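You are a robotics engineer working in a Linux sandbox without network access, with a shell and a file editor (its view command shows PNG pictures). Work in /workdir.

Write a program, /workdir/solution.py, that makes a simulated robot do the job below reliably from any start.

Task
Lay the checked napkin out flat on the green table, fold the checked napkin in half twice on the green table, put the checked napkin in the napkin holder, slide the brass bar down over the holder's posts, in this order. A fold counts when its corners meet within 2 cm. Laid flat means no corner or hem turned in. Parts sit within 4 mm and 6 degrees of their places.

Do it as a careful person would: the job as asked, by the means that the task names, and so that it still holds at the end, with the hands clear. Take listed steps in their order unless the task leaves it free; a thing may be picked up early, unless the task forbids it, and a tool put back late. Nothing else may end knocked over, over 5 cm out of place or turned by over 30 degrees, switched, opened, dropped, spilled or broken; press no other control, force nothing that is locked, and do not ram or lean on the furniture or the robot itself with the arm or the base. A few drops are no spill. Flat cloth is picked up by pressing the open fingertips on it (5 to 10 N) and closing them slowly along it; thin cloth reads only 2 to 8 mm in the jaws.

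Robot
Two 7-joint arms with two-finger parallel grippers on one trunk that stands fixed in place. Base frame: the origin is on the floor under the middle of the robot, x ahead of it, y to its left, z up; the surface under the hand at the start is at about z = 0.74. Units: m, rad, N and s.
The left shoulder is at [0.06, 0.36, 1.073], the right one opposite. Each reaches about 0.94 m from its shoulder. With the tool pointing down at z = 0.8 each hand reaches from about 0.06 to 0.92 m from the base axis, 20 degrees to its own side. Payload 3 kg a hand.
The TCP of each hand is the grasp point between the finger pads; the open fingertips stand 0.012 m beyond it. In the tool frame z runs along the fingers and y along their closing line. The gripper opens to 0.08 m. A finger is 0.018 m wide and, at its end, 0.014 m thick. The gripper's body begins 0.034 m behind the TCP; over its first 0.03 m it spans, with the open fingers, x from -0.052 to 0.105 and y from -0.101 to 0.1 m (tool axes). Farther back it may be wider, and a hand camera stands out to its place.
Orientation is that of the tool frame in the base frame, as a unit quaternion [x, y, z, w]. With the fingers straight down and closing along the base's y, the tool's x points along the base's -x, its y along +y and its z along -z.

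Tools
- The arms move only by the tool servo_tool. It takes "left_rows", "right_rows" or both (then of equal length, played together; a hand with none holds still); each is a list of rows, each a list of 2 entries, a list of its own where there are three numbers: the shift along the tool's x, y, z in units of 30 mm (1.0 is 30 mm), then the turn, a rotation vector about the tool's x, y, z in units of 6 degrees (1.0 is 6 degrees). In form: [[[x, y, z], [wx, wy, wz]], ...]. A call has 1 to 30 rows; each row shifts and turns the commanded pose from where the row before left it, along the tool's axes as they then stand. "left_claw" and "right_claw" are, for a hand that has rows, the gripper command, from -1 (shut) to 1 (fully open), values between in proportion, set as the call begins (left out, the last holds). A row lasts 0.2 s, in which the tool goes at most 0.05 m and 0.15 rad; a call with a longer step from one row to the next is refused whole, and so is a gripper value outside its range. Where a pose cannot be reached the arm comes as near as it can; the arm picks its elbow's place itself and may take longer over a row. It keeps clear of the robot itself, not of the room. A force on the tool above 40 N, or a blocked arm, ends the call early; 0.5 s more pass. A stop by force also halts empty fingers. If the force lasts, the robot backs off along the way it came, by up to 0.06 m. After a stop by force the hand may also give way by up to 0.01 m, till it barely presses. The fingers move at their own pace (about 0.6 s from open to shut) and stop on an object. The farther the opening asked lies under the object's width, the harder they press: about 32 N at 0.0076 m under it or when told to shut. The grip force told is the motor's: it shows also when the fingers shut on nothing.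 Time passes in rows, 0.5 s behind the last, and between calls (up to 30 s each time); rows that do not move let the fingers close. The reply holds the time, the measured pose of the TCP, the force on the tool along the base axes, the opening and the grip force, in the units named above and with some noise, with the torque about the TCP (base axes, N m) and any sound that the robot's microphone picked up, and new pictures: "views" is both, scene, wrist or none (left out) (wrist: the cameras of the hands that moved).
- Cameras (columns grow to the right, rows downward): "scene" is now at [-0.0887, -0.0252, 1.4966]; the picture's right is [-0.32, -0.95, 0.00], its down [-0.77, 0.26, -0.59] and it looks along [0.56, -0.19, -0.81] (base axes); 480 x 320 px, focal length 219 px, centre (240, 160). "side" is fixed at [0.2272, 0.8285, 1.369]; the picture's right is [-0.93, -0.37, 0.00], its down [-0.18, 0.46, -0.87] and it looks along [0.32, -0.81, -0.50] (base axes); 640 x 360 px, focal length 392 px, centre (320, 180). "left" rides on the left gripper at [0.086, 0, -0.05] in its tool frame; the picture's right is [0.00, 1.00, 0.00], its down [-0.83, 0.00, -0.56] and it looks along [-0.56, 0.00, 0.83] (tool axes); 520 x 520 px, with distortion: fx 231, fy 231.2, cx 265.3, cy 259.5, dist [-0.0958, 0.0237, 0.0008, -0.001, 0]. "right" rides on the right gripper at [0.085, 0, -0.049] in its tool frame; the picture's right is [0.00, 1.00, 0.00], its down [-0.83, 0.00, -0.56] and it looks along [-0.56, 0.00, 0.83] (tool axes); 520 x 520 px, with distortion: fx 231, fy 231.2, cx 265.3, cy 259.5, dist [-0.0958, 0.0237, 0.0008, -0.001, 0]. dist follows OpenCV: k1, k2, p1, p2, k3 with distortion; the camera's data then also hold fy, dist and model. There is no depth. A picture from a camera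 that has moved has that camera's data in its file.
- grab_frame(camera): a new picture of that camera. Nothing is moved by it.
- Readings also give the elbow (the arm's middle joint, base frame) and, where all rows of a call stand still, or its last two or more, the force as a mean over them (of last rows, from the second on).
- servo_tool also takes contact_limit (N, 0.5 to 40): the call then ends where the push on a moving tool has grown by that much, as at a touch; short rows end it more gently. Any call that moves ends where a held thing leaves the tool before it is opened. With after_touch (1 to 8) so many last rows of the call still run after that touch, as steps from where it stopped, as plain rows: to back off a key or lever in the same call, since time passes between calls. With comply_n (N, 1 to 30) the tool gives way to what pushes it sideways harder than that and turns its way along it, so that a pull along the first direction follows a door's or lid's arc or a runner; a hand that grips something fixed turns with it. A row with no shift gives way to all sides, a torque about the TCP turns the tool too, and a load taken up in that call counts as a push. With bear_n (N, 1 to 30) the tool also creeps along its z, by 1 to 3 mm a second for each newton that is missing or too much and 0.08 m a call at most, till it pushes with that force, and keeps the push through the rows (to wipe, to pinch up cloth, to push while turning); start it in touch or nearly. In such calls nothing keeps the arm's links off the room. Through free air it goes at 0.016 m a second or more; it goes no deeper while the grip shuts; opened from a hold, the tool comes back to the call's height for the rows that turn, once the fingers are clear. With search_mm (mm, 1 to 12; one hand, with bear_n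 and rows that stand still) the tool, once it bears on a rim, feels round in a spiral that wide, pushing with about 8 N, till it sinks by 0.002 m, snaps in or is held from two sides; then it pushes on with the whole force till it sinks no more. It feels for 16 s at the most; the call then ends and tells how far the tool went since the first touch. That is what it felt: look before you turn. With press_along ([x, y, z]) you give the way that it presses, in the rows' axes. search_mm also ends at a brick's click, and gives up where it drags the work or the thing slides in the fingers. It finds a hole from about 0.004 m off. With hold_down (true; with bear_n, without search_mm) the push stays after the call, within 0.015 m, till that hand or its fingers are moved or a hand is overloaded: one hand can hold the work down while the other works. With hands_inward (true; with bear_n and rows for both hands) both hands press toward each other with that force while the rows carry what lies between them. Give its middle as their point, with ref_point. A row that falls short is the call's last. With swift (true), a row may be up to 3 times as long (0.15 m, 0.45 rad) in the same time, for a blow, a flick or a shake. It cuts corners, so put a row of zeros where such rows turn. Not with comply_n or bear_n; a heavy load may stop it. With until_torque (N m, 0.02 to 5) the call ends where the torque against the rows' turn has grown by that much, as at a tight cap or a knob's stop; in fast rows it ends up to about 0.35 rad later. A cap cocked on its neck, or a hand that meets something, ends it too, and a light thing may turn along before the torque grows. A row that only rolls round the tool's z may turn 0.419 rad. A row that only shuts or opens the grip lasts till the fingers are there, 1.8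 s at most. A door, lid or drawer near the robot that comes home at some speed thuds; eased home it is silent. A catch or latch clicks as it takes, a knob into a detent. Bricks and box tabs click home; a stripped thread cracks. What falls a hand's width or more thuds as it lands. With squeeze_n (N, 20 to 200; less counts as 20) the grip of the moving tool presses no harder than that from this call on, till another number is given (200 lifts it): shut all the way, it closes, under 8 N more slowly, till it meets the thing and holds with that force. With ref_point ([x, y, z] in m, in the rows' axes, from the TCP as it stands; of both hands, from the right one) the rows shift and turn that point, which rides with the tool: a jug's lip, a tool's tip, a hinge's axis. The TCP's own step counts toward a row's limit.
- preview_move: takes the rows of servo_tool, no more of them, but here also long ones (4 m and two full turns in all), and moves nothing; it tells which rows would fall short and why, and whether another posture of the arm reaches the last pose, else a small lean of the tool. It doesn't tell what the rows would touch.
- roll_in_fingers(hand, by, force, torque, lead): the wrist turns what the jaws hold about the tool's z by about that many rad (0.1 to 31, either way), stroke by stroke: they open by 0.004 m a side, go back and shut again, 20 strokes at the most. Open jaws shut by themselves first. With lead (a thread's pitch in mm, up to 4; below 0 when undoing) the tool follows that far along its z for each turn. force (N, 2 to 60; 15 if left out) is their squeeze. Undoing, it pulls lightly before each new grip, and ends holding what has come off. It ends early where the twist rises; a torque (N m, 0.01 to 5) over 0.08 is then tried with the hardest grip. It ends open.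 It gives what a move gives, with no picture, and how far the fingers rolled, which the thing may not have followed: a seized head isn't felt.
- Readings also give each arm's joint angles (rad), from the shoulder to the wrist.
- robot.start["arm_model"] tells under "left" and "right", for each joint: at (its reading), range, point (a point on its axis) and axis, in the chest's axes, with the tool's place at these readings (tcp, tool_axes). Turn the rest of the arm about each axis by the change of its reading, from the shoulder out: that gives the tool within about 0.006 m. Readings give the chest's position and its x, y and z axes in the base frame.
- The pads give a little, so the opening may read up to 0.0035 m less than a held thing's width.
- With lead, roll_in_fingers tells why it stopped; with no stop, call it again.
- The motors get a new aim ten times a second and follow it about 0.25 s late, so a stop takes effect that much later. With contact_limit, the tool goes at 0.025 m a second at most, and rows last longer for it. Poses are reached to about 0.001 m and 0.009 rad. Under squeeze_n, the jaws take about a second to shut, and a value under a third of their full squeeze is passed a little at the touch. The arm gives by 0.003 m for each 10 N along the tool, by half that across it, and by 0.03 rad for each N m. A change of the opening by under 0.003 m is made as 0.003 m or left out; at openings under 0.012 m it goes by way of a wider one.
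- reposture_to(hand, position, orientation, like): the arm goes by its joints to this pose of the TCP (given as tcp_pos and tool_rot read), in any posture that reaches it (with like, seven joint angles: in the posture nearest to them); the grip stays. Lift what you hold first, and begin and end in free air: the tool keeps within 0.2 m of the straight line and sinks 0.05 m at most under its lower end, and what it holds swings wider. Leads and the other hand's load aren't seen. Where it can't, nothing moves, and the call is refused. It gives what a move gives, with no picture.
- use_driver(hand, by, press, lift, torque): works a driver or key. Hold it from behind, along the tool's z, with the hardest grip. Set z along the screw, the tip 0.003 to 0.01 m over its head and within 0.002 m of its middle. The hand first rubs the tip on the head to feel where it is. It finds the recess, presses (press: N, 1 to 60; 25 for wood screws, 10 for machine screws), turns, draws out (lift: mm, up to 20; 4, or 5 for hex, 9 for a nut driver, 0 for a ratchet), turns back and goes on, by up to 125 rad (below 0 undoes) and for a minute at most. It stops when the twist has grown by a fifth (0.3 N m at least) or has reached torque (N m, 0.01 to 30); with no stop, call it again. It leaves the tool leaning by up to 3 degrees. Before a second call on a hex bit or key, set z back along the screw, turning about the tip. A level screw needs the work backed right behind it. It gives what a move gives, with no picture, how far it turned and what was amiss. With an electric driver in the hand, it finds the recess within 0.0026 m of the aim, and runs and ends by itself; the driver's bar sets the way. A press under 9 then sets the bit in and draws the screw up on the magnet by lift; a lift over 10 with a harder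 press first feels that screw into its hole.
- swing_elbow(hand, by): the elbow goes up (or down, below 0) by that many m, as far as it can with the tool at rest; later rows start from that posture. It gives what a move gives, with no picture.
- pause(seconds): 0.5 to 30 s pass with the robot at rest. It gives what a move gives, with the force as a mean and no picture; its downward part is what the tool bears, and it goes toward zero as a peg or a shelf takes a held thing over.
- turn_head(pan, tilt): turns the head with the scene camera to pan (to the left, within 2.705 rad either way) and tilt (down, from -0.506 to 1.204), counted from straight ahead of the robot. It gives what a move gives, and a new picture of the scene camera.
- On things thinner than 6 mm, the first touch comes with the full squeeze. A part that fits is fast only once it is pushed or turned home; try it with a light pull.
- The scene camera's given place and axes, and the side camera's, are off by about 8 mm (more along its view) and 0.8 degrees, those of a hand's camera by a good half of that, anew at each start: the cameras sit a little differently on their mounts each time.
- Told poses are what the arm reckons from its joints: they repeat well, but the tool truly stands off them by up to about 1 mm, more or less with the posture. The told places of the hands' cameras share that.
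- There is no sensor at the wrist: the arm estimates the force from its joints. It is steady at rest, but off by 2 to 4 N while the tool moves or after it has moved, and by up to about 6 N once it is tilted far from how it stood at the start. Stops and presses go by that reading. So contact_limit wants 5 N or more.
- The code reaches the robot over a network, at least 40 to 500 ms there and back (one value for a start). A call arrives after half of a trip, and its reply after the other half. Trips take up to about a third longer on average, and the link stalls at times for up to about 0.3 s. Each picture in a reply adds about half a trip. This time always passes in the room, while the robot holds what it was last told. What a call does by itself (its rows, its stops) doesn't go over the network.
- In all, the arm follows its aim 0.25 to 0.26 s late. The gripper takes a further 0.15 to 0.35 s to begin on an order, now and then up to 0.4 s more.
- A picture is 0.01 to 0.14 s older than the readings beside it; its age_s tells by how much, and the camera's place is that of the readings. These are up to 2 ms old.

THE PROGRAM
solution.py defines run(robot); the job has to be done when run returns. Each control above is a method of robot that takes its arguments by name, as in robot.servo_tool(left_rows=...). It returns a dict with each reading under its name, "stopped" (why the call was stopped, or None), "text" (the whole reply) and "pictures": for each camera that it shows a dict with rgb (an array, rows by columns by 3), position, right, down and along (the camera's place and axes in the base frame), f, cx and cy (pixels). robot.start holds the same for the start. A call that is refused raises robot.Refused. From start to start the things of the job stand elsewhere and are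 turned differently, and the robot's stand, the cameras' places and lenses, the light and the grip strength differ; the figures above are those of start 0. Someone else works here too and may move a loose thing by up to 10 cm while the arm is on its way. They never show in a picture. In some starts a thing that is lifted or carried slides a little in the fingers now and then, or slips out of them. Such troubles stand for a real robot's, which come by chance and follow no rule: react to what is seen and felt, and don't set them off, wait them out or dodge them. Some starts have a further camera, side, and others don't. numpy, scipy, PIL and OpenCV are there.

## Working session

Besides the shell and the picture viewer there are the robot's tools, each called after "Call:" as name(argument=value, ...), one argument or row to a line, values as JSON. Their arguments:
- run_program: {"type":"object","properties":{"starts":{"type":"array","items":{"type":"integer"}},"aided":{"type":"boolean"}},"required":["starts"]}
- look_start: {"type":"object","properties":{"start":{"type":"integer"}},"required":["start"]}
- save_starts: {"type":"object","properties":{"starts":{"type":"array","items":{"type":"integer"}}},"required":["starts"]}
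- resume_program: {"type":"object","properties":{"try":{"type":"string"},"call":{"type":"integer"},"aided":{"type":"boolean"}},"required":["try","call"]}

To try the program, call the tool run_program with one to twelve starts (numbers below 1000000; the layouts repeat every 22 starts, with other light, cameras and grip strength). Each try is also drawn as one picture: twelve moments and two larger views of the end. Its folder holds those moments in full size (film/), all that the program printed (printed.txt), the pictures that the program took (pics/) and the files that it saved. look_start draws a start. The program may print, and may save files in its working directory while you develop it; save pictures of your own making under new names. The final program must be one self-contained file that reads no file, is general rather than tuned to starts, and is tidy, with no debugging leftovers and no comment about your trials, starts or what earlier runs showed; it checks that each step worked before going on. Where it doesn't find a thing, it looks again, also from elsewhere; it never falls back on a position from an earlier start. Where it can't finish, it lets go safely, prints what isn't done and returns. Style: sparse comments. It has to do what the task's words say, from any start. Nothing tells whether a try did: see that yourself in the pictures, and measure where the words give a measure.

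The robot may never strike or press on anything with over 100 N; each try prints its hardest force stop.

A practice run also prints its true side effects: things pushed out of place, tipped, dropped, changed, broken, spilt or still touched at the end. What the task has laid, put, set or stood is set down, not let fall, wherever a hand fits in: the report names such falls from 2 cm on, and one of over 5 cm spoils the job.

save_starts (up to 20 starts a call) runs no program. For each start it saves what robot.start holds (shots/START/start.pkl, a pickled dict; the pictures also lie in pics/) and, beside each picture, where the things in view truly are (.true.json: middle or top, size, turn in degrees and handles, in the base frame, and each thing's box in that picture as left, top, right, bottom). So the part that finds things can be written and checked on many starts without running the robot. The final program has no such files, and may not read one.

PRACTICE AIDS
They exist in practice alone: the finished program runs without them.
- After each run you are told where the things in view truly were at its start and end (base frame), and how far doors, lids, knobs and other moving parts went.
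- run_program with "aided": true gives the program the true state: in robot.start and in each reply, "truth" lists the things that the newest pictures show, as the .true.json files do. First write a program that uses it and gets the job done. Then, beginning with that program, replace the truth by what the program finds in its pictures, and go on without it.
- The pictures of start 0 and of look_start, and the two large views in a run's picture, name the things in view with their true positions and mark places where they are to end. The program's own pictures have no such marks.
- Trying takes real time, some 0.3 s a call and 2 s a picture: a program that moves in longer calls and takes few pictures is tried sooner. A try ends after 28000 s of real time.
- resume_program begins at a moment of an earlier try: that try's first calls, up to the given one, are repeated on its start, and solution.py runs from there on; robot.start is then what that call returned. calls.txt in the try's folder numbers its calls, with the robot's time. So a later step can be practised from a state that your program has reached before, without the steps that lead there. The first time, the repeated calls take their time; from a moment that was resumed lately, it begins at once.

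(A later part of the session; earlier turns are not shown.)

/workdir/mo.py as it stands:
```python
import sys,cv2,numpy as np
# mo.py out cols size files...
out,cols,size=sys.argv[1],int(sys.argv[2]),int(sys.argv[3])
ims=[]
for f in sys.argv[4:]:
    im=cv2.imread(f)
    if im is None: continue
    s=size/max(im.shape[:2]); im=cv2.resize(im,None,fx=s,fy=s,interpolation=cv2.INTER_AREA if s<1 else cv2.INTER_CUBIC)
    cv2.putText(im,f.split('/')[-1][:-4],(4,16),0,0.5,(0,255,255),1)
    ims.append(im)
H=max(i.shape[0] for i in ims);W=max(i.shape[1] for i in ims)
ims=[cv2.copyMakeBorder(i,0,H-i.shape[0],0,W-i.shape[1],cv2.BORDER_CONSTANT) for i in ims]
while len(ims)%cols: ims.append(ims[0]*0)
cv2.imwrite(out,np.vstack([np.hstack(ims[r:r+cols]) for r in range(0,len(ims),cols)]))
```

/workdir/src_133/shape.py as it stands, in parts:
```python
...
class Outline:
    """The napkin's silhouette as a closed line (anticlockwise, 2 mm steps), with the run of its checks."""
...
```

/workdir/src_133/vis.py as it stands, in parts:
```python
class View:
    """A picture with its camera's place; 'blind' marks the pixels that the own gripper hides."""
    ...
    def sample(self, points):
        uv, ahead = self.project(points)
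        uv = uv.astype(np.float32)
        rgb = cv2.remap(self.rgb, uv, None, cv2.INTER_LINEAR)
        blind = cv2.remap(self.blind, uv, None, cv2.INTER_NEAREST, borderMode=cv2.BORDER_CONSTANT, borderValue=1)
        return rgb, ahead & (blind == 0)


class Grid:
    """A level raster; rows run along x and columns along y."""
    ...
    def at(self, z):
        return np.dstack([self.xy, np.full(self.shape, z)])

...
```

View /workdir/runs/133_start102/film.png

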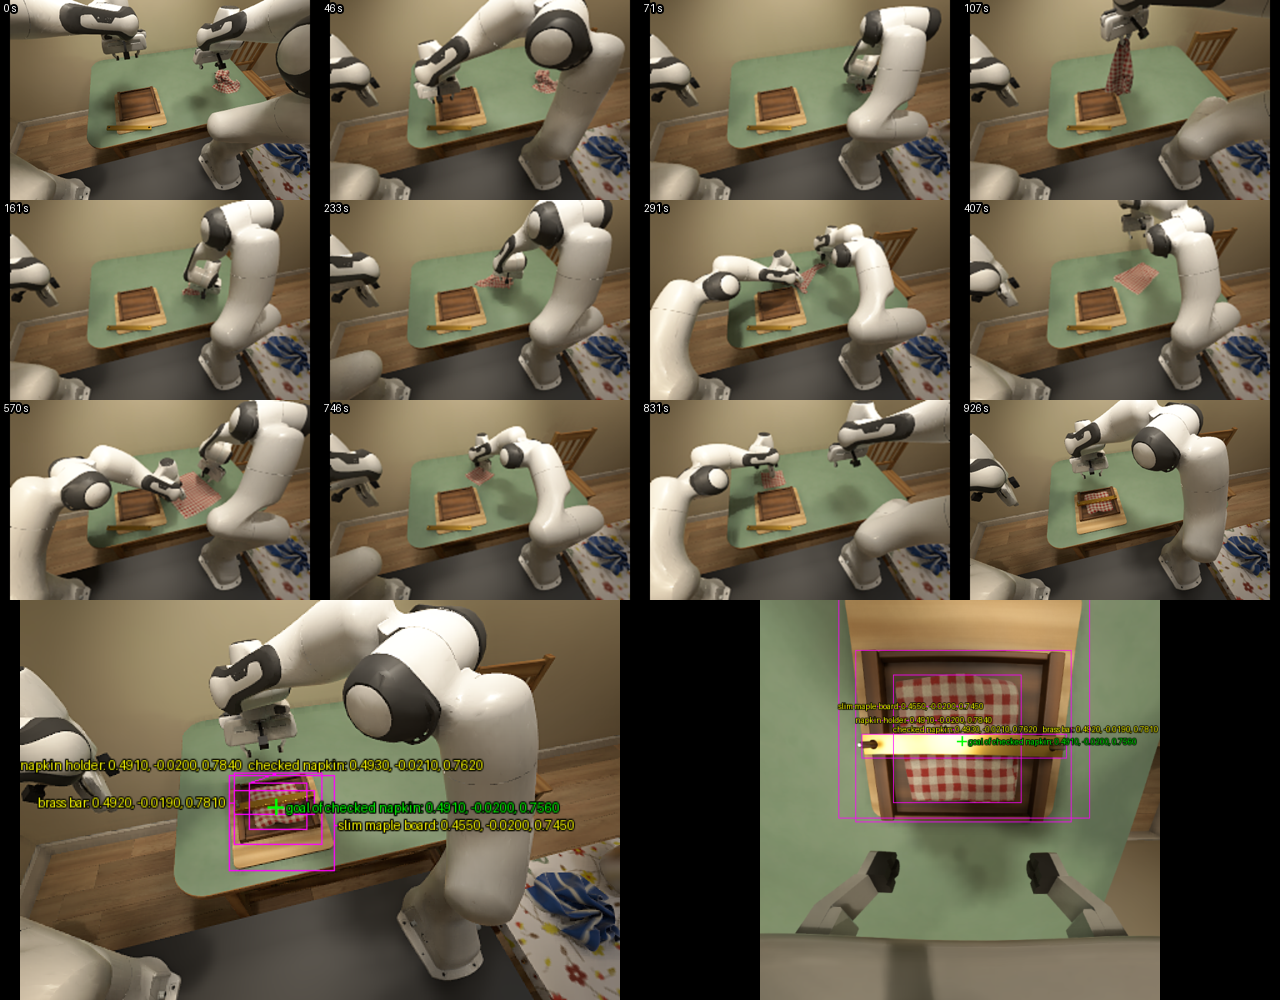

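```bash
cd /workdir; sed -n 330,740p solution.py; cat src/mo.py
```

```text
    def askew(self, xy, direction):
        """The angle between a direction and the checks at these places, in degrees."""
        return abs(wrap(np.degrees(np.angle(self.read(self.weave, xy).mean())) / 4 - heading(direction), 90))

    def rucks(self, margin, least):
        """The places inside this margin where the checks are out of step with the rest, if they cover the least area."""
        runs, along = np.mgrid[-0.18:0.18:0.0015, -0.18:0.18:0.0015], unit(self.sides()[1])
        xy = self.box().mean(0) + np.moveaxis(runs, 0, -1) @ [along, left_of(along)]
        stripes, depth = self.read(self.stripes, xy), self.read(self.depth, xy)
        detunings = np.exp(-1j * np.outer(np.arange(-40, 41, 2), runs[0, :, 0]))
        odd = np.zeros(depth.shape, bool)
        for run, sigma in zip(runs, ((8, 2), (2, 8))):
            wave = blur_within(depth > 0.004, stripes, sigma)
            wave = blur_within(depth > 0.004, (stripes - wave) * np.exp(-1j * np.pi * run / CHECK), sigma)
            fits = detunings @ (wave * (depth > 0.015)) @ detunings.T
            i, j = np.unravel_index(abs(fits).argmax(), fits.shape)
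            odd |= (wave * np.outer(detunings[i], detunings[j]) / fits[i, j]).real < 0
        places = xy[odd & (depth > margin)]
        return places if len(places) * 0.0015 ** 2 > least else places[:0]

    def tips(self):
        """The convex vertices; 'score' tells how much each looks like one of the napkin's own corners."""
        line, n = self.line, len(self.line)
        back, ahead = np.roll(line, 11, 0) - line, np.roll(line, -11, 0) - line
        angle = np.degrees(np.arctan2(cross(ahead, back), (ahead * back).sum(1))) % 360
        tips = []
        for i in np.flatnonzero((angle <= ndimage.minimum_filter1d(angle, 19, mode="wrap")) & (angle < 158)):
            arms = [line[(i + s * np.arange(3, 19)) % n] for s in (1, -1)]
            (p, a, bend_a), (q, b, bend_b) = fit_line(arms[0]), fit_line(arms[1])
            opening = np.degrees(np.arctan2(cross(a, b), a @ b)) % 360
            at = p + a * cross(q - p, b) / cross(a, b) if 40 < opening < 140 else line[i]
            blunt = norm(at - line[i])
            at = at if blunt < 0.008 else line[i]
            inward = towards(heading(a) + opening / 2)
            skew = np.hypot(self.askew(at + 0.025 * a + 0.012 * inward, a), self.askew(at + 0.025 * b + 0.012 * inward, b))
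            cost = ((opening - 90) / 20) ** 2 + (skew / 20) ** 2 + (blunt / 0.009) ** 2 + ((bend_a + bend_b) / 0.005) ** 2
            tips.append(dict(at=at, index=i, ahead=a, back=b, inward=inward, opening=opening, blunt=blunt, score=np.exp(-cost)))
        return tips

    def sharp(self, places, within=0.012):
        """Tells for each place whether the outline has a right-angled tip there."""
        tips = [tip["at"] for tip in self.tips() if tip["blunt"] < 0.008 and tip["opening"] < 112]
        return [any(norm(tip - xy) < within for tip in tips) for xy in places]

    def hems(self, tips):
        """Pairs of tips with the cloth to the left of their chord, and the log odds that one whole hem joins them."""
        line, n, cells = self.line, len(self.line), self.grid.xy[self.mask]
        tangent = (np.roll(line, -6, 0) - np.roll(line, 6, 0)) @ [1, 1j]
        tangent /= np.abs(tangent) + 1e-9
        along_checks = (self.read(self.weave, line + 0.014 * np.c_[-tangent.imag, tangent.real]) / tangent ** 4).real
        bulk = [np.sum(np.linalg.norm(cells - tip["at"], axis=1) < 0.06) * self.grid.res ** 2 / (np.pi * 0.03 ** 2) for tip in tips]
        for a, bulk_a in zip(tips, bulk):
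            for b, bulk_b in zip(tips, bulk):
                arc = (a["index"] + np.arange((b["index"] - a["index"]) % n)) % n
                along = unit(b["at"] - a["at"])
                if 0.19 < norm(b["at"] - a["at"]) < 0.42 and np.mean(cross(cells - a["at"], along) > 0) < 0.35:
                    bulge = max(cross(line[arc] - a["at"], along).max(), 0)
                    yield a, b, (1.1 + 1.7 * (a["score"] + b["score"]) - 1.45 * (bulk_a + bulk_b) - 19 * bulge
                                 - 14 * abs(0.002 * len(arc) - SIDE) + 1.8 * along_checks[arc[8:-8]].mean())

    def bite(self, target, closing):
        """The place near the target where both open fingertips stand well on the cloth."""
        shifts = np.mgrid[-0.04:0.041:0.002, -0.04:0.041:0.002].reshape(2, -1).T
        cost = np.linalg.norm(shifts, axis=1)
        for side in (-1, 1):
            cost += 1.5 * np.maximum(0.008 - self.read(self.depth, target + shifts + side * (BITE / 2 + 0.005) * towards(closing)), 0)
        return target + shifts[cost.argmin()]

    def inside(self, start, way, depth):
        """The first place that lies this deep within the outline, on a ray that begins a little before start."""
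        ray = start + np.outer(np.arange(-0.04, 0.12, 0.001), way)
        return ray[np.argmax(self.read(self.depth, ray) >= depth)]

    def halfway(self, a, b):
        """The place between two hems that has equally many checks to either side, and the number of all these checks."""
        along, run = unit(b - a), np.arange(0, norm(b - a), 0.001)
        band = a + run[:, None, None] * along + np.linspace(-CHECK, CHECK, 12)[:, None] * left_of(along)
        profile = self.read(self.stripes, band).mean(1)
        wave = (profile - ndimage.gaussian_filter1d(profile, 15)) * np.exp(-1j * np.pi * run / CHECK)
        count = np.unwrap(np.angle(ndimage.gaussian_filter1d(wave, 14, mode="constant"))) / np.pi + run / CHECK + 0.5
        return a + along * np.interp(round((count[0] + count[-1]) / 2), count, run), count[-1] - count[0]

    def corners(self, first):
        """The outline's four outermost places, anticlockwise from the one that lies most in the direction first."""
        box = np.roll(self.box(), -np.argmax(self.box() @ first), 0)
        return np.array([self.line[np.argmax(self.line @ (box[i] - box[i - 2]))] for i in range(4)])

    def sides(self):
        box = self.box()
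        return sorted((box[1] - box[0], box[2] - box[1]), key=norm)

    def box(self):
        """The corners of the smallest rectangle round the outline, anticlockwise."""
        corners = cv2.boxPoints(cv2.minAreaRect((self.line * 1000).astype(np.float32))).astype(float) / 1000
        return corners if cross(corners[1] - corners[0], corners[2] - corners[1]) > 0 else corners[::-1]


def blur_within(mask, image, sigma):
    return ndimage.gaussian_filter(image * mask, sigma) / (ndimage.gaussian_filter(mask * 1.0, sigma) + 1e-6)


def fit_line(points):
    middle = points.mean(0)
    along = np.linalg.svd(points - middle, full_matrices=False)[2][0]
    along = along if along @ (points[-1] - points[0]) > 0 else -along
    return middle, along, np.std(cross(points - middle, along))


def comfortable(hand, p, yaw):
    """The yaw nearest to this one that leaves the last joint some room at p."""
    middle = heading(p[:2] - SHOULDER[hand]) + WRIST_MIDDLE[hand]
    return middle + float(np.clip(wrap(yaw - middle), -138, 138))


def either_way(hand, p, closing):
    """Of the two yaws that close the jaws along this heading, the one that is easier on the wrist."""
    middle = heading(p[:2] - SHOULDER[hand]) + WRIST_MIDDLE[hand]
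    return middle + wrap(closing - 90 - middle, 180)


def stance(hand, p, yaw, partner=None):
    """The rotation at p with this yaw. The wrist leans away from a partner hand, and as far as the arm's span asks."""
    wanted = 0 if partner is None else 17 * np.sign((partner[:2] - p[:2]) @ towards(yaw))
    degrees = np.array(sorted(range(-50, 51), key=abs))
    leans = np.r_[np.outer(wanted + degrees[:55], towards(yaw)), np.outer(degrees, unit(p[:2] - SHOULDER[hand]))]
    angles = np.radians(np.linalg.norm(leans, axis=1))
    fingers = np.c_[np.radians(leans) * np.sinc(angles / np.pi)[:, None], -np.cos(angles)]
    shoulder = xyz(SHOULDER[hand], SHOULDER_HEIGHT) - p
    spans = np.hypot(np.linalg.norm(np.cross(fingers, shoulder), axis=1) - 0.088, fingers @ shoulder + 0.207)
    possible = (spans > 0.245) & (spans < 0.686)
    return tool(yaw, leans[possible.argmax() if possible.any() else -1])


def tip_at(xy, z, rot):
    """The TCP's place when the middle of the fingertips' lowest edge is at this place."""
    along, side = rot.apply(UP), rot.apply([1, 0, 0])
    return xyz(xy, z) - 0.012 * along + UP * 0.009 * abs(side[2])


BOARD, FLOOR, RIM, POST_TOP = TABLE + np.array([0.01, 0.016, 0.034, 0.078])
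SEATED = RIM + 0.014
INSIDE, POST = 0.103, 0.114
LYING = np.array([0.02, 0.02, 0.005, 0.003, 0.003, 0.1])
HELD = np.array([0.005, 0.003, 0.001, 0.003, 0.05, 0.002])


def level(degrees):
    return Rot.from_euler("z", degrees, degrees=True)


def walnut(red, blue, light):
    return np.clip((red - 0.28) / 0.1, 0, 1) * np.clip((1 - light) / 0.3, 0, 1)


def brass(red, blue, light):
    return np.maximum(np.clip((-0.25 - blue) / 0.2, 0, 1) * (light > 0.35) * (red < 0.55), np.clip((light - 1.2) / 0.2, 0, 1))


def rectangle(length, width, span=0.4, sunk=0.0):
    """Points on the ends and the sides of a face that has its length along x, each with its outward normal."""
    ends = [((s * length / 2, y, 0), (s, 0, 0)) for s in (-1, 1) for y in np.linspace(-0.45, 0.45, int(width / 0.005)) * width]
    return ends + [((x, s * width / 2, -sunk), (0, s, 0)) for s in (-1, 1) for x in np.linspace(-span, span, 40) * length]


def hole(x):
    return [(xyz((x, 0) + 0.0056 * towards(a), 0), xyz(-towards(a), 0)) for a in range(0, 360, 20)]


class Part:
    """A rigid thing, known by the edges of its top face, its colour, and the colour steps that show its edges."""

    def __init__(self, edges, likeness, steps):
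        self.points, self.normals = np.array(edges).transpose(1, 0, 2)
        self.likeness, self.steps = likeness, np.array(steps).T

    def probe(self, view, pos, rot, offsets):
        places = pos + (self.points + np.reshape(offsets, (-1, 1, 1)) * self.normals) @ rot.as_matrix().T
        return (places,) + view.sample(places)

    def sight(self, view, pos, rot, reach):
        """Rays in the camera's axes to the edges found near the part's own, and their weights."""
        offsets = np.linspace(-reach, reach, 2 * int(reach / 0.0002) + 1)
        places, rgb, seen = self.probe(view, pos, rot, offsets)
        change = np.linalg.norm(ndimage.gaussian_filter1d(rgb / view.table @ self.steps, 3, axis=0, order=1).clip(0), axis=2)
        change *= seen.all(0) * (1 - 0.4 * (offsets[:, None] / reach) ** 2)
        return (places[change.argmax(0), np.arange(len(self.points))] - view.p) @ view.R, np.minimum(change.max(0) / 0.008, 1)

    def misses(self, view, sighting, pos, rot):
        rays, camera = rot.inv().apply(sighting[0] @ view.R.T), rot.inv().apply(view.p - pos)
        return sighting[1] * ((camera + rays * (self.points - camera)[:, 2:] / rays[:, 2:] - self.points) * self.normals).sum(1)

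    def fit(self, view, pos, rot, slack, reaches=(0.008, 0.004, 0.002)):
        """Refines a pose, which may be off by slack in its own shifts and turns; also tells how well each edge point agrees."""
        def pose(x):
            return pos + rot.apply((x * slack)[:3]), rot * Rot.from_rotvec((x * slack)[3:])
        x = np.zeros(6)
        for reach in reaches:
            sighting = self.sight(view, *pose(x), reach)
            x = optimize.least_squares(lambda x: np.r_[np.arcsinh(self.misses(view, sighting, *pose(x)) * 4 / reach), x], x).x
        return pose(x) + (sighting[1] * (abs(self.misses(view, sighting, *pose(x))) < 0.001),)

    def find(self, view, low, high):
        """The middle of the top face and the heading of its length, if the part lies in view between these heights."""
        grid, half = Grid(view.p, 0.9, 0.004), self.points.max(0)
        x, y = (np.indices((81, 81)) - 40) * grid.res
        guesses, found = [], [(0, None, None)]
        for z in np.arange(low, high, 0.008):
            rgb, seen = view.sample(grid.at(z))
            likeness = seen * self.likeness(*view.tints(rgb))
            for angle in range(0, 180, 3):
                c, s = towards(angle)
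                out = np.maximum(abs(c * x + s * y) - half[0], abs(c * y - s * x) - half[1])
                within, around = (out < 0) & (out > -0.01), (out > 0) & (out < 0.01)
                score = cv2.filter2D(likeness, -1, within / within.sum() - around / around.sum(), borderType=cv2.BORDER_CONSTANT)
                guesses.append((score.max(), xyz(grid.xy.reshape(-1, 2)[score.argmax()], z), angle))
        for _, pos, angle in sorted(guesses, key=lambda guess: -guess[0])[:8]:
            pos, rot, agrees = self.fit(view, pos, level(angle), LYING)
            within, around = self.likeness(*view.tints(self.probe(view, pos, rot, (-0.003, 0.003))[1])).mean(1)
            if low < pos[2] < high:
                found.append((agrees.mean() * (within - around), pos, wrap(heading(rot.apply([1, 0, 0])) - 90, 180) + 90))
        score, pos, angle = max(found, key=lambda entry: entry[0])
        return (pos, angle) if score > 0.35 else None


ANY_STEP = np.r_[np.eye(3), -np.eye(3)] / 3
HOLDER = Part(rectangle(0.249, 0.226, sunk=0.007), walnut, [(-0.58, 1, 0)])
BAR = Part(rectangle(0.258, 0.026) + hole(-POST) + hole(POST), brass, ANY_STEP)
BAR_END = Part([edge for edge in rectangle(0.257, 0.025, span=0.48) + hole(-POST) if edge[0][0] < -0.1], brass, ANY_STEP)


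def find_holder_in(view):
    leeway = 0.009 if view.adjusted else 0.025
    return HOLDER.find(view, RIM - leeway, RIM + leeway)


def find_bar_in(view):
    return BAR.find(view, TABLE + 0.008, POST_TOP + 0.02)


def find_held_bar(view, pos, rot):
    """The pose of the bar's top face, by the end and the hole next to the camera, if it lies near this pose."""
    def contrast(pose):
        rgb = BAR_END.probe(view, *pose, (-0.0008, 0.0008))[1]
        return np.minimum(np.linalg.norm(np.diff(np.log(rgb + 10), axis=0), axis=2), 0.6).mean()
    guesses = [(pos + rot.apply([x, y, 0]), rot * Rot.from_euler("y", pitch, degrees=True))
               for x in np.arange(-0.025, 0.0251, 0.001) for y in (-0.001, 0, 0.001) for pitch in range(-12, 13, 2)]
    pose = BAR_END.fit(view, *max(guesses, key=contrast), HELD, (0.003, 0.002, 0.001))[:2]
    return pose if contrast(pose) > 0.45 else None


def find_mount(views, pos, angle):
    """How the camera sits off its told place, from views of the holder out of different poses of the hand."""
    found = [(view, find_holder_in(view.adjust(np.zeros(6)))) for view in views]
    sightings = [(view, HOLDER.sight(view, pose[0], level(pose[1]), 0.002)) for view, pose in found if pose and abs(pose[1] - angle) < 5]
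    if len(sightings) < 3:
        return None

    def misses(x):
        pose = xyz(pos[:2] + x[6:8], RIM), level(angle + np.degrees(x[8]))
        terms = [0.5 * np.arcsinh(HOLDER.misses(view.adjust(x[:6]), sighting, *pose) / 0.001) for view, sighting in sightings]
        return np.concatenate(terms + [x[:6] / [0.004, 0.004, 0.008, 0.008, 0.008, 0.008]])
    return optimize.least_squares(misses, np.zeros(9), x_scale=0.005).x[:6]


# The napkin is laid along a track beside the holder, where both hands reach: U runs along it and W from left to right.
ACROSS = -65.0
U, W = towards(ACROSS + 90), towards(ACROSS)
PARKED = {"left": np.array([0.42, 0.35, TABLE + 0.27]), "right": np.array([0.45, -0.4, TABLE + 0.3])}
CAMERA = np.array([0.086, 0, -0.05])


class Failed(Exception):
    pass


class Station:
    """The robot at the table: finds the things there and gets the hands about."""

    def __init__(self, robot):
        self.bot = Bot(robot)
        self.holder = self.bar = None
        self.napkin = np.array([0.55, -0.6])

    def arcs(self, goals):
        """Ways up, across and down to the goals."""
        ways = {}
        for hand, (p, rot) in goals.items():
            here, top = self.bot.pos(hand), TABLE + 0.13
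            out = here[:2] - SHOULDER[hand]
            ways[hand] = [(xyz(SHOULDER[hand] + unit(out) * max(norm(out), 0.37), max(here[2], top)), None),
                          (xyz(p, max(p[2], top)), rot), (p, rot)]
        return ways

    def go(self, goals):
        """Takes empty hands to poses in free air, and untwists the arms where that is needed."""
        bot = self.bot
        if goals:
            bot.move(self.arcs(goals), **claws(goals, 0.08))
        for hand, (p, rot) in goals.items():
            if norm(bot.pos(hand) - p) > 0.015:
                bot.move(self.arcs({hand: (p, rot)}))
            if norm(bot.pos(hand) - p) > 0.015 or abs(bot.s[hand + "_joint angles"][2]) > 0.7:
                bot.reposture(hand, p, rot)

    def alone(self, hand):
        """The goal that takes the other hand out of this one's way, unless it is there already."""
        other = HANDS[hand == "left"]
        return {other: (PARKED[other], tool(ACROSS * (other == "left")))} if norm(self.bot.pos(other) - PARKED[other]) > 0.015 else {}

    def look(self, xy, height, yaw=0, hand="right"):
        """A picture by the hand's camera from above this place."""
        rot = tool(yaw, -16 * towards(yaw))
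        self.go({**self.alone(hand), hand: (xyz(xy, TABLE + height) - rot.apply(CAMERA), rot)})
        return self.bot.view(hand)

    def overhead(self, xy, hand="right"):
        """The place nearest to xy over which the hand's camera can stand."""
        out = xy - SHOULDER[hand]
        return SHOULDER[hand] + unit(out) * np.clip(norm(out), 0.32, 0.64)

    def locate(self, name, finder, places, height):
        """Looks from one place after the other until the thing shows, and then measures it from straight above."""
        for xy in places:
            for _ in range(3):
                pose = finder(self.look(self.overhead(xy), height))
                if not pose:
                    break
                if norm(self.overhead(pose[0][:2]) - self.overhead(xy)) < 0.02:
                    return pose
                xy = pose[0][:2]
        raise Failed(f"the {name} was not found")

    def find_holder(self):
        places = [self.holder[0][:2]] if self.holder else []
        places += [np.array(xy) for xy in ((0.45, -0.05), (0.6, -0.1), (0.45, 0.15), (0.45, -0.3), (0.6, -0.4), (0.5, -0.65))]
        self.holder = self.locate("napkin holder", find_holder_in, places, 0.32)

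    def find_bar(self):
        places = [self.bar[0][:2]] if self.bar else []
        places += [self.in_holder(x, y) for x, y in ((-0.16, 0), (0, 0), (-0.1, -0.2), (-0.1, 0.15), (0.15, 0), (0.1, -0.25))]
        self.bar = self.locate("brass bar", find_bar_in, places, 0.27)

    def find_layout(self):
        self.go(self.alone("right"))
        self.find_holder()
        poses = ((0.05, 0.06, 0.34, 0), (-0.05, 0.05, 0.27, 170), (0.04, -0.07, 0.35, 90), (-0.06, -0.05, 0.28, 0))
        mount = find_mount([self.look(self.in_holder(x, y), height, yaw) for x, y, height, yaw in poses], *self.holder)
        if mount is not None:
            self.bot.mount["right"] = mount
        self.find_holder()
        self.find_bar()
        beside = self.in_holder(0, -0.3)
        edge = table_edge(self.look(self.overhead(beside - [0.1, 0]), 0.38), beside, -X)
        self.front = min(edge[0], self.bar[0][0])
        self.lay_track()

    def look_again(self):
        """Follows the holder and the bar, should they have been moved; the napkin may hide them."""
        for find in (self.find_holder, self.find_bar):
            with contextlib.suppress(Failed):
                find()
        self.lay_track()

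    def lay_track(self):
        passing = self.holder[0][:2] + 0.211 * W
        self.near = passing + U * (max(0.293, self.front + 0.028) - passing[0]) / U[0]
        self.near[1] = min(self.near[1], -0.345)

    def in_holder(self, x, y):
        """A place by the holder's own axes: its posts stand on y."""
        pos, angle = self.holder
        return pos[:2] + x * towards(angle - 90) + y * towards(angle)

    def holder_xy(self, p):
        return level(90 - self.holder[1]).apply(xyz(p, RIM) - self.holder[0])[:2]

    def track(self, along, across):
        return self.near + along * U + across * W

    def surface(self, xy):
        return FLOOR if abs(self.holder_xy(xy)).max() < INSIDE else TABLE

    def outline(self, xy, height, hand="right"):
        """The napkin as it shows from above this place."""
        board = [self.in_holder(x, y) for x, y in ((-0.195, -0.155), (0.123, -0.155), (0.123, 0.155), (-0.195, 0.155))]
        over = self.overhead(xy, hand)
        return Outline(self.look(over, height, hand=hand), over, self.surface(xy) + 0.002, board)

    def survey(self):
        """The napkin's outline."""
        others = [self.track(0.2, 0.15), self.track(0.1, 0.45), self.holder[0][:2], self.track(0.5, 0.3), self.track(0.5, -0.1)]
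        for xy in [self.napkin] + others:
            for height in (0.38, 0.42, 0.5):
                hand = "left" if norm(xy - SHOULDER["right"]) > max(norm(xy - SHOULDER["left"]), 0.66) else "right"
                shape = self.outline(xy, height, hand)
                if not shape.found:
                    break
                xy = self.napkin = shape.centre
                if shape.whole or height == 0.5:
                    return shape
        raise Failed("the napkin was not found")

    def is_clear(self, poses):
        """Tells whether a gripper in these poses keeps off the holder, its board and the bar."""
        spans = [((x, -0.12, RIM - 0.007), (x, 0.12, RIM - 0.007)) for x in (-0.113, -INSIDE, INSIDE, 0.113)]
        for side in (-1, 1):
            spans += [((-0.113, side * y, RIM), (0.113, side * y, RIM)) for y in (INSIDE, 0.125)]
            spans += [((0, side * POST, RIM), (0, side * POST, POST_TOP)), ((-0.19, side * 0.15, BOARD), (0.118, side * 0.15, BOARD))]
        points = [np.linspace(*(xyz(self.in_holder(x, y), z) for x, y, z in span), 20) for span in spans]
        points = np.vstack(points + [self.bar[0] + np.outer(np.linspace(-0.135, 0.135, 20), xyz(towards(self.bar[1]), 0))])cat: src/mo.py: No such file or directory
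```

```bash
cd /workdir; ls *.py | head -50 | tr '\n' ' '; cat mo.py; sed -n 215,330p solution.py; for s in 102 106 107; do ls runs/133_start$s/pics | grep png | sort -n | tail -20 | tr '\n' ' '; echo; done; tail -3 runs/133_start102/calls.txt | cut -c1-200; cat runs/133_start102/pics/517_right.json
```

```text
dev.py e1.py e2.py ed.py fake.py fake2.py fake3.py fake4.py lk.py lv.py mk.py mo.py mont.py nf.py pin.py pk.py sel.py seq.py seq2.py sheet.py sol_133.py solution.py sum.py t1.py t10.py t11.py t12.py t13.py t14.py t15.py t16.py t17.py t18.py t19.py t2.py t20.py t21.py t22.py t23.py t24.py t25.py t26.py t27.py t28.py t29.py t3.py t30.py t31.py t4.py t5.py import sys,cv2,numpy as np
# mo.py out cols size files...
out,cols,size=sys.argv[1],int(sys.argv[2]),int(sys.argv[3])
ims=[]
for f in sys.argv[4:]:
    im=cv2.imread(f)
    if im is None: continue
    s=size/max(im.shape[:2]); im=cv2.resize(im,None,fx=s,fy=s,interpolation=cv2.INTER_AREA if s<1 else cv2.INTER_CUBIC)
    cv2.putText(im,f.split('/')[-1][:-4],(4,16),0,0.5,(0,255,255),1)
    ims.append(im)
H=max(i.shape[0] for i in ims);W=max(i.shape[1] for i in ims)
ims=[cv2.copyMakeBorder(i,0,H-i.shape[0],0,W-i.shape[1],cv2.BORDER_CONSTANT) for i in ims]
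while len(ims)%cols: ims.append(ims[0]*0)
cv2.imwrite(out,np.vstack([np.hstack(ims[r:r+cols]) for r in range(0,len(ims),cols)]))
        x, y = c[..., 0] / z, c[..., 1] / z
        r2 = np.minimum(x * x + y * y, 4.0)
        k1, k2, p1, p2, k3 = self.dist
        k = 1 + r2 * (k1 + r2 * (k2 + r2 * k3))
        u = x * k + 2 * p1 * x * y + p2 * (r2 + 2 * x * x)
        v = y * k + 2 * p2 * x * y + p1 * (r2 + 2 * y * y)
        uv = np.stack([self.K[0, 0] * u + self.K[0, 2], self.K[1, 1] * v + self.K[1, 2]], -1)
        return np.clip(uv, -2000, 2000), (c[..., 2] > 0.005) & (r2 < 4.0)

    def sample(self, points):
        uv, ahead = self.project(points)
        uv = uv.astype(np.float32)
        rgb = cv2.remap(self.rgb, uv, None, cv2.INTER_LINEAR)
        blind = cv2.remap(self.blind, uv, None, cv2.INTER_NEAREST, borderMode=cv2.BORDER_CONSTANT, borderValue=1)
        return rgb, ahead & (blind == 0)


class Grid:
    """A level raster; rows run along x and columns along y."""

    def __init__(self, centre, size, res):
        self.res = res
        self.shape = tuple(int(s / res) for s in np.broadcast_to(size, 2))
        self.origin = np.array(centre[:2], float) - res * (np.array(self.shape) - 1) / 2
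        self.xy = self.origin + res * np.stack(np.indices(self.shape), -1)

    def at(self, z):
        return np.dstack([self.xy, np.full(self.shape, z)])

    def world(self, col_row):
        return self.origin + self.res * np.asarray(col_row, float)[..., ::-1]

    def pixel(self, xy):
        return ((np.asarray(xy)[..., :2] - self.origin) / self.res)[..., ::-1]


def disc(radius):
    return cv2.getStructuringElement(cv2.MORPH_ELLIPSE, (2 * int(radius) + 1,) * 2)


def grow(mask, radius):
    return cv2.dilate(mask.astype(np.uint8), disc(radius)) > 0


def shrink(mask, radius):
    return cv2.erode(mask.astype(np.uint8), disc(radius)) > 0


def hues(rgb):
    rgb = np.asarray(rgb, np.float32) + 3
    return np.log(rgb[..., 0] / rgb[..., 1]), np.log(rgb[..., 2] / rgb[..., 1])


def is_green(rgb):
    red, blue = hues(rgb)
    return (red < -0.06) & (blue < -0.02) & (rgb[..., 1] > 30)


def cloth_mask(view, grid, z, board):
    """The napkin's silhouette on a level raster, and the cells of the raster that the view covers.
    Over wood and within the board's corners, only what lies between its red checks counts."""
    rgb, seen = view.sample(grid.at(z))
    red, blue, _ = view.tints(cv2.GaussianBlur(rgb, (0, 0), 0.0008 / grid.res))
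    checks = seen & (red > 0.65) & (blue > 0.1 - 0.2 * red) & (rgb[..., 0] > 30)
    checks = grow(shrink(checks, 0.002 / grid.res + 0.5), 0.002 / grid.res + 0.5)
    wood = (cv2.blur(blue, (5, 5)) < -0.12 - 0.1 * red).astype(np.uint8)
    wood = cv2.fillConvexPoly(wood, grid.pixel(board).round().astype(np.int32), 1) > 0
    near = grow(checks, 0.03 / grid.res)
    body = shrink(grow(checks, 0.02 / grid.res), 0.02 / grid.res)
    mask = seen & near & ((red > 0.14) | (body & (rgb[..., 0] > 245))) & (body | ~wood)
    mask = shrink(grow(shrink(mask, 1), 4), 3)
    labels, n = ndimage.label(mask)
    if not (checks & mask).any():
        return np.zeros_like(mask), seen
    best = np.argmax(np.bincount(labels[checks & mask]))
    return ndimage.binary_fill_holes(labels == best), seen


SIDE = 0.33
CHECK = SIDE / 28
BITE = 0.06


class Outline:
    """The napkin's silhouette as a closed line (anticlockwise, 2 mm steps), with the run of its checks."""

    def __init__(self, view, centre, z, board):
        self.view = view
        self.grid = grid = Grid(centre, (0.7, 0.9), 0.0015)
        self.mask, seen = cloth_mask(view, grid, z, board)
        self.area = self.mask.sum() * grid.res ** 2
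        self.share = self.area / SIDE ** 2
        self.found = self.share > 0.02
        if not self.found:
            return
        seen[[0, -1]] = seen[:, [0, -1]] = False
        self.whole = not (grow(self.mask, 2) & ~seen).any()
        self.centre = grid.xy[self.mask].mean(0)
        self.rgb = view.sample(grid.at(z))[0]
        line = max(cv2.findContours(self.mask.astype(np.uint8), cv2.RETR_EXTERNAL, cv2.CHAIN_APPROX_NONE)[0], key=len)
        line = ndimage.gaussian_filter1d(grid.world(line[:, 0]), 1.0, axis=0, mode="wrap")
        if cross(line, np.roll(line, -1, 0)).sum() < 0:
            line = line[::-1]
        line = np.vstack([line, line[:1]])
        run = np.r_[0, np.cumsum(np.linalg.norm(np.diff(line, axis=0), axis=1))]
        self.line = np.stack([np.interp(np.arange(0, run[-1], 0.002), run, c) for c in line.T], 1)
        self.depth = (ndimage.distance_transform_edt(self.mask) - ndimage.distance_transform_edt(~self.mask)) * grid.res
        self.stripes = np.sqrt(np.maximum(view.tints(self.rgb)[0] - 0.15, 0))
        xx, xy, yy = (ndimage.gaussian_filter(self.stripes, 2, order=order) for order in ((2, 0), (1, 1), (0, 2)))
        weave = (xx - yy + 2j * xy) ** 2 * (self.depth > 0.007)
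        self.weave = ndimage.gaussian_filter(weave, 7) / (ndimage.gaussian_filter(np.abs(weave), 7) + 1e-12)

    def read(self, image, xy):
        col, row = np.moveaxis(self.grid.pixel(xy), -1, 0)
        return ndimage.map_coordinates(image, [np.atleast_1d(row), np.atleast_1d(col)], order=1)

303_right.png 319_right.png 332_right.png 353_right.png 362_right.png 468_right.png 470_right.png 473_right.png 483_right.png 493_right.png 517_right.png 519_right.png 521_right.png 523_right.png 525_right.png 529_right.png 531_right.png 537_right.png 539_right.png 541_right.png 
958_right.png 977_right.png 987_right.png 996_right.png 1088_right.png 1090_right.png 1093_right.png 1103_right.png 1115_right.png 1137_right.png 1139_right.png 1141_right.png 1143_right.png 1145_right.png 1150_right.png 1152_right.png 1158_right.png 1160_right.png 1162_right.png 1164_right.png 
852_right.png 854_right.png 858_right.png 860_right.png 865_right.png 867_right.png 869_right.png 873_right.png 875_right.png 879_right.png 881_right.png 885_right.png 887_right.png 891_right.png 893_right.png 897_right.png 899_right.png 906_right.png 908_right.png 910_right.png 
488 922.6 s servo_tool
489 922.9 s grab_frame
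490 925.4 s servo_tool
{"position": [0.4914, -0.0207, 1.0618], "right": [-0.0001, 1.0, 0.0017], "down": [0.95, -0.0005, 0.3125], "along": [0.3125, 0.0017, -0.95], "f": 231.0, "cx": 265.3, "cy": 259.5, "fy": 231.2, "dist": [-0.0958, 0.0237, 0.0008, -0.001, 0], "model": "radial", "age_s": 0.086}
```

```bash
cd /workdir; sed -n 172,214p solution.py; cat > t40.py <<'E'
import json,glob,sys,numpy as np,cv2,os
import solution as S
def load(f):
    d=json.load(open(f[:-4]+'.json')); d['rgb']=cv2.imread(f)[...,::-1].copy(); return d
def files(s): return sorted(glob.glob(f'runs/133_start{s}/pics/*_right.png'),key=lambda f:int(os.path.basename(f).split('_')[0]))
if __name__=='__main__':
  for s in range(100,110):
    print(s,[(int(os.path.basename(f).split('_')[0]),*np.round(json.load(open(f[:-4]+'.json'))['position'],2).tolist()) for f in files(s)[-22:]])
E
python3 t40.py
```

```text
def claws(hands, opening):
    return {hand + "_claw": float(np.clip(opening / 0.04 - 1, -1, 1)) for hand in hands}


class View:
    """A picture with its camera's place; 'blind' marks the pixels that the own gripper hides."""

    def __init__(self, pic, tcp=None, rot=None, gap=0.08):
        self.rgb = np.array(pic["rgb"], np.float32)
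        self.told = np.array(pic["position"], float), Rot.from_matrix(np.array([pic["right"], pic["down"], pic["along"]], float).T)
        self.adjust(np.zeros(6))
        self.K = np.array([[pic["f"], 0, pic["cx"]], [0, pic.get("fy", pic["f"]), pic["cy"]], [0, 0, 1.0]])
        self.dist = np.array(pic.get("dist", np.zeros(5)), float)
        self.blind = np.zeros(self.rgb.shape[:2], np.uint8)
        if tcp is not None:
            g = gap / 2
            parts = [[(x, s * y, z) for x in (-0.016, 0.016) for y, z in shape] for s in (-1, 1) for shape in (
                [(g - 0.008, 0.018), (g + 0.02, 0.018), (g - 0.008, -0.02), (g + 0.028, -0.02)],
                [(g - 0.002, -0.01), (g + 0.026, -0.005), (g + 0.005, -0.05), (g + 0.05, -0.05)])]
            for part in parts:
                uv = self.project(tcp + rot.apply(part))[0]
                cv2.fillConvexPoly(self.blind, cv2.convexHull(uv.round().astype(np.int32)), 1)
            self.blind[int(self.project(tcp + rot.apply([0.02, 0, -0.025]))[0][1]):] = 1
        smooth = cv2.blur(self.rgb, (5, 5))
        green = is_green(smooth) & (self.blind == 0)
        self.table = np.median(smooth[green], axis=0) if green.sum() > 500 else np.array([120.0, 145.0, 112.0])

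    def tints(self, rgb):
        """How much redder, bluer and brighter than the table these colours are."""
        (red, blue), (red0, blue0) = hues(rgb), hues(self.table)
        return red - red0, blue - blue0, rgb[..., 1] / self.table[1]

    def adjust(self, mount):
        """Puts the camera off its told place by a shift and a turn in its own axes."""
        (p, rot), self.adjusted = self.told, mount.any()
        self.p, self.R = p + rot.apply(mount[:3]), (rot * Rot.from_rotvec(mount[3:])).as_matrix()
        return self

    def project(self, points):
        c = (np.asarray(points) - self.p) @ self.R
        z = np.maximum(c[..., 2], 1e-4)
100 [(240, 0.57, -0.41, 1.12), (252, 0.66, -0.27, 1.12), (360, 0.69, -0.23, 1.12), (380, 0.69, -0.23, 1.12), (400, 0.69, -0.23, 1.12), (421, 0.69, -0.23, 1.12), (442, 0.69, -0.23, 1.12), (463, 0.69, -0.23, 1.12), (465, 0.49, -0.02, 1.06), (467, 0.69, -0.23, 1.12), (477, 0.63, -0.07, 1.12), (487, 0.63, -0.07, 1.12), (511, 0.49, -0.02, 1.06), (513, 0.33, -0.02, 1.01), (515, 0.49, -0.02, 1.06), (517, 0.49, -0.02, 1.06), (519, 0.33, -0.02, 1.01), (524, 0.33, -0.11, 0.84), (526, 0.49, -0.11, 0.92), (532, 0.49, -0.02, 1.06), (534, 0.33, -0.02, 1.01), (536, 0.49, -0.01, 1.01)]
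101 [(366, 0.67, -0.35, 1.12), (389, 0.6, -0.4, 1.12), (403, 0.55, -0.43, 1.12), (414, 0.57, -0.4, 1.12), (433, 0.56, -0.41, 1.12), (446, 0.63, -0.3, 1.12), (541, 0.69, -0.26, 1.12), (543, 0.44, -0.02, 1.06), (545, 0.69, -0.26, 1.12), (555, 0.62, -0.06, 1.12), (568, 0.62, -0.06, 1.12), (592, 0.44, -0.02, 1.06), (594, 0.27, -0.1, 1.01), (596, 0.44, -0.02, 1.06), (598, 0.44, -0.02, 1.06), (600, 0.27, -0.1, 1.01), (604, 0.28, -0.19, 0.84), (606, 0.44, -0.11, 0.92), (612, 0.44, -0.02, 1.06), (614, 0.27, -0.1, 1.01), (617, 0.28, -0.02, 1.01), (619, 0.44, -0.02, 1.01)]
102 [(262, 0.6, -0.4, 1.12), (280, 0.55, -0.43, 1.12), (303, 0.55, -0.43, 1.12), (319, 0.58, -0.39, 1.12), (332, 0.54, -0.39, 1.12), (353, 0.56, -0.41, 1.12), (362, 0.66, -0.27, 1.12), (468, 0.69, -0.24, 1.12), (470, 0.49, -0.02, 1.06), (473, 0.69, -0.24, 1.12), (483, 0.63, -0.07, 1.12), (493, 0.63, -0.08, 1.12), (517, 0.49, -0.02, 1.06), (519, 0.32, 0.06, 1.01), (521, 0.49, -0.02, 1.06), (523, 0.49, -0.02, 1.06), (525, 0.32, 0.06, 1.01), (529, 0.3, -0.04, 0.84), (531, 0.49, -0.11, 0.92), (537, 0.49, -0.02, 1.06), (539, 0.32, 0.06, 1.01), (541, 0.49, -0.02, 1.01)]
103 [(264, 0.56, -0.41, 1.12), (286, 0.56, -0.41, 1.12), (308, 0.56, -0.41, 1.12), (331, 0.56, -0.41, 1.12), (340, 0.66, -0.27, 1.12), (362, 0.66, -0.27, 1.12), (447, 0.69, -0.23, 1.12), (449, 0.49, -0.02, 1.06), (451, 0.69, -0.23, 1.12), (463, 0.63, -0.07, 1.12), (474, 0.63, -0.07, 1.12), (498, 0.49, -0.02, 1.06), (500, 0.31, -0.0, 1.01), (502, 0.49, -0.02, 1.06), (504, 0.49, -0.02, 1.06), (506, 0.31, -0.01, 1.01), (510, 0.34, -0.09, 0.84), (512, 0.49, -0.11, 0.92), (519, 0.49, -0.02, 1.06), (521, 0.31, -0.0, 1.01), (523, 0.33, -0.02, 1.01), (525, 0.49, -0.02, 1.01)]
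104 [(734, 0.62, -0.4, 1.12), (745, 0.61, -0.41, 1.12), (764, 0.6, -0.43, 1.12), (781, 0.54, -0.47, 1.12), (801, 0.57, -0.44, 1.12), (811, 0.6, -0.32, 1.12), (835, 0.6, -0.33, 1.12), (920, 0.68, -0.29, 1.12), (922, 0.44, -0.07, 1.06), (924, 0.67, -0.29, 1.12), (934, 0.64, -0.1, 1.12), (946, 0.64, -0.09, 1.12), (968, 0.44, -0.07, 1.06), (970, 0.28, 0.01, 1.01), (972, 0.44, -0.07, 1.06), (974, 0.44, -0.07, 1.06), (976, 0.28, 0.01, 1.01), (980, 0.27, -0.08, 0.84), (982, 0.44, -0.16, 0.92), (989, 0.44, -0.07, 1.06), (991, 0.28, 0.01, 1.01), (993, 0.44, -0.07, 1.01)]
105 [(186, 0.62, -0.37, 1.12), (198, 0.57, -0.39, 1.12), (221, 0.6, -0.4, 1.12), (239, 0.55, -0.42, 1.12), (260, 0.56, -0.41, 1.12), (270, 0.66, -0.27, 1.12), (368, 0.69, -0.24, 1.12), (370, 0.49, -0.02, 1.06), (372, 0.69, -0.23, 1.12), (383, 0.63, -0.07, 1.12), (394, 0.63, -0.07, 1.12), (418, 0.49, -0.02, 1.06), (420, 0.32, 0.07, 1.01), (422, 0.49, -0.02, 1.06), (424, 0.49, -0.02, 1.06), (426, 0.32, 0.07, 1.01), (430, 0.33, -0.02, 0.84), (432, 0.49, -0.11, 0.92), (439, 0.49, -0.02, 1.06), (441, 0.32, 0.07, 1.01), (443, 0.33, -0.02, 1.01), (445, 0.49, -0.02, 1.01)]
106 [(942, 0.67, -0.37, 1.12), (956, 0.62, -0.39, 1.12), (958, 0.58, -0.42, 1.16), (977, 0.56, -0.41, 1.12), (987, 0.63, -0.3, 1.12), (996, 0.63, -0.3, 1.12), (1088, 0.69, -0.26, 1.12), (1090, 0.44, -0.02, 1.06), (1093, 0.69, -0.26, 1.12), (1103, 0.62, -0.05, 1.12), (1115, 0.62, -0.05, 1.12), (1137, 0.44, -0.02, 1.06), (1139, 0.28, -0.02, 1.01), (1141, 0.44, -0.02, 1.06), (1143, 0.44, -0.02, 1.06), (1145, 0.28, -0.02, 1.01), (1150, 0.28, -0.11, 0.84), (1152, 0.44, -0.11, 0.92), (1158, 0.44, -0.02, 1.06), (1160, 0.28, -0.02, 1.01), (1162, 0.28, -0.02, 1.01), (1164, 0.44, -0.02, 1.01)]
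107 [(848, 0.28, -0.02, 1.01), (850, 0.44, -0.02, 1.06), (852, 0.44, -0.02, 1.06), (854, 0.28, -0.02, 1.01), (858, 0.28, -0.12, 0.84), (860, 0.37, -0.11, 0.88), (865, 0.44, -0.02, 1.06), (867, 0.28, -0.02, 1.01), (869, 0.36, -0.02, 1.01), (873, 0.37, -0.11, 0.86), (875, 0.37, -0.11, 0.92), (879, 0.44, -0.02, 1.06), (881, 0.36, -0.02, 1.01), (885, 0.37, -0.11, 0.86), (887, 0.37, -0.11, 0.94), (891, 0.44, -0.02, 1.06), (893, 0.36, -0.02, 1.01), (897, 0.38, -0.11, 0.86), (899, 0.44, -0.11, 0.94), (906, 0.44, -0.02, 1.06), (908, 0.36, -0.02, 1.01), (910, 0.44, -0.02, 1.01)]
108 [(1321, 0.55, -0.43, 1.12), (1323, 0.51, -0.45, 1.16), (1343, 0.57, -0.41, 1.12), (1362, 0.56, -0.41, 1.12), (1371, 0.66, -0.27, 1.12), (1392, 0.66, -0.27, 1.12), (1479, 0.69, -0.23, 1.12), (1481, 0.49, -0.02, 1.06), (1483, 0.69, -0.23, 1.12), (1492, 0.63, -0.07, 1.12), (1503, 0.63, -0.07, 1.12), (1526, 0.49, -0.02, 1.06), (1528, 0.33, -0.02, 1.01), (1530, 0.49, -0.02, 1.06), (1532, 0.49, -0.02, 1.06), (1534, 0.33, -0.02, 1.01), (1538, 0.33, -0.11, 0.84), (1540, 0.49, -0.11, 0.92), (1546, 0.49, -0.02, 1.06), (1548, 0.33, -0.02, 1.01), (1550, 0.33, -0.02, 1.01), (1552, 0.49, -0.02, 1.01)]
109 [(267, 0.63, -0.3, 1.12), (287, 0.63, -0.3, 1.12), (309, 0.63, -0.3, 1.12), (330, 0.63, -0.3, 1.12), (340, 0.63, -0.3, 1.12), (364, 0.63, -0.3, 1.12), (454, 0.69, -0.26, 1.12), (456, 0.44, -0.02, 1.06), (458, 0.69, -0.26, 1.12), (469, 0.63, -0.06, 1.12), (480, 0.62, -0.06, 1.12), (502, 0.44, -0.02, 1.06), (504, 0.28, -0.02, 1.01), (506, 0.44, -0.02, 1.06), (508, 0.44, -0.02, 1.06), (511, 0.28, -0.02, 1.01), (515, 0.28, -0.12, 0.84), (517, 0.44, -0.11, 0.92), (523, 0.44, -0.02, 1.06), (525, 0.28, -0.02, 1.01), (527, 0.28, -0.02, 1.01), (529, 0.44, -0.02, 1.01)]
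```

```bash
cd /workdir; cat > t41.py <<'E'
from t40 import *
def rect(s,n,size=0.4,px=300,z=0.742):
    f=f'runs/133_start{s}/pics/{n:03d}_right.png'; v=S.View(load(f))
    board=[(0,0),(0.01,0),(0.01,0.01),(0,0.01)]
    if v.p[2]<1.08: z=0.76; c=v.p[:2]
    else:
        o=S.Outline(v,v.p[:2],z,board); c=o.centre if o.found else v.p[:2]
    g=S.Grid(c,size,size/px); im=v.sample(g.at(z))[0][::-1,::-1,::-1].clip(0,255).astype(np.uint8).copy()
    im=cv2.resize(im,(px,px)); cv2.putText(im,f'{s}/{n}',(4,14),0,0.45,(0,255,255),1); return im
if __name__=='__main__':
  print([(int(os.path.basename(f).split('_')[0]),*np.round(json.load(open(f[:-4]+'.json'))['position'],2).tolist()) for f in files(107)[-40:-21]])
  rows={102:[332,353,362,468,493,517],106:[958,977,996,1088,1115,1137],105:[239,260,270,368,394,418],108:[1343,1362,1392,1479,1503,1526]}
  sz=[0.5,0.44,0.44,0.26,0.26,0.24]
  cv2.imwrite('s134.png',np.vstack([np.hstack([rect(s,n,z) for n,z in zip(ns,sz)]) for s,ns in rows.items()]))
E
python3 t41.py
```

```text
[(512, 0.7, -0.41, 1.16), (528, 0.62, -0.4, 1.12), (549, 0.67, -0.35, 1.12), (570, 0.6, -0.4, 1.12), (591, 0.53, -0.41, 1.12), (602, 0.59, -0.38, 1.12), (627, 0.56, -0.4, 1.12), (638, 0.63, -0.3, 1.12), (647, 0.63, -0.3, 1.12), (734, 0.69, -0.26, 1.12), (756, 0.69, -0.25, 1.12), (776, 0.69, -0.25, 1.12), (798, 0.69, -0.25, 1.12), (800, 0.44, -0.02, 1.06), (802, 0.69, -0.26, 1.12), (812, 0.62, -0.06, 1.12), (825, 0.62, -0.06, 1.12), (846, 0.44, -0.02, 1.06), (848, 0.28, -0.02, 1.01)]
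```

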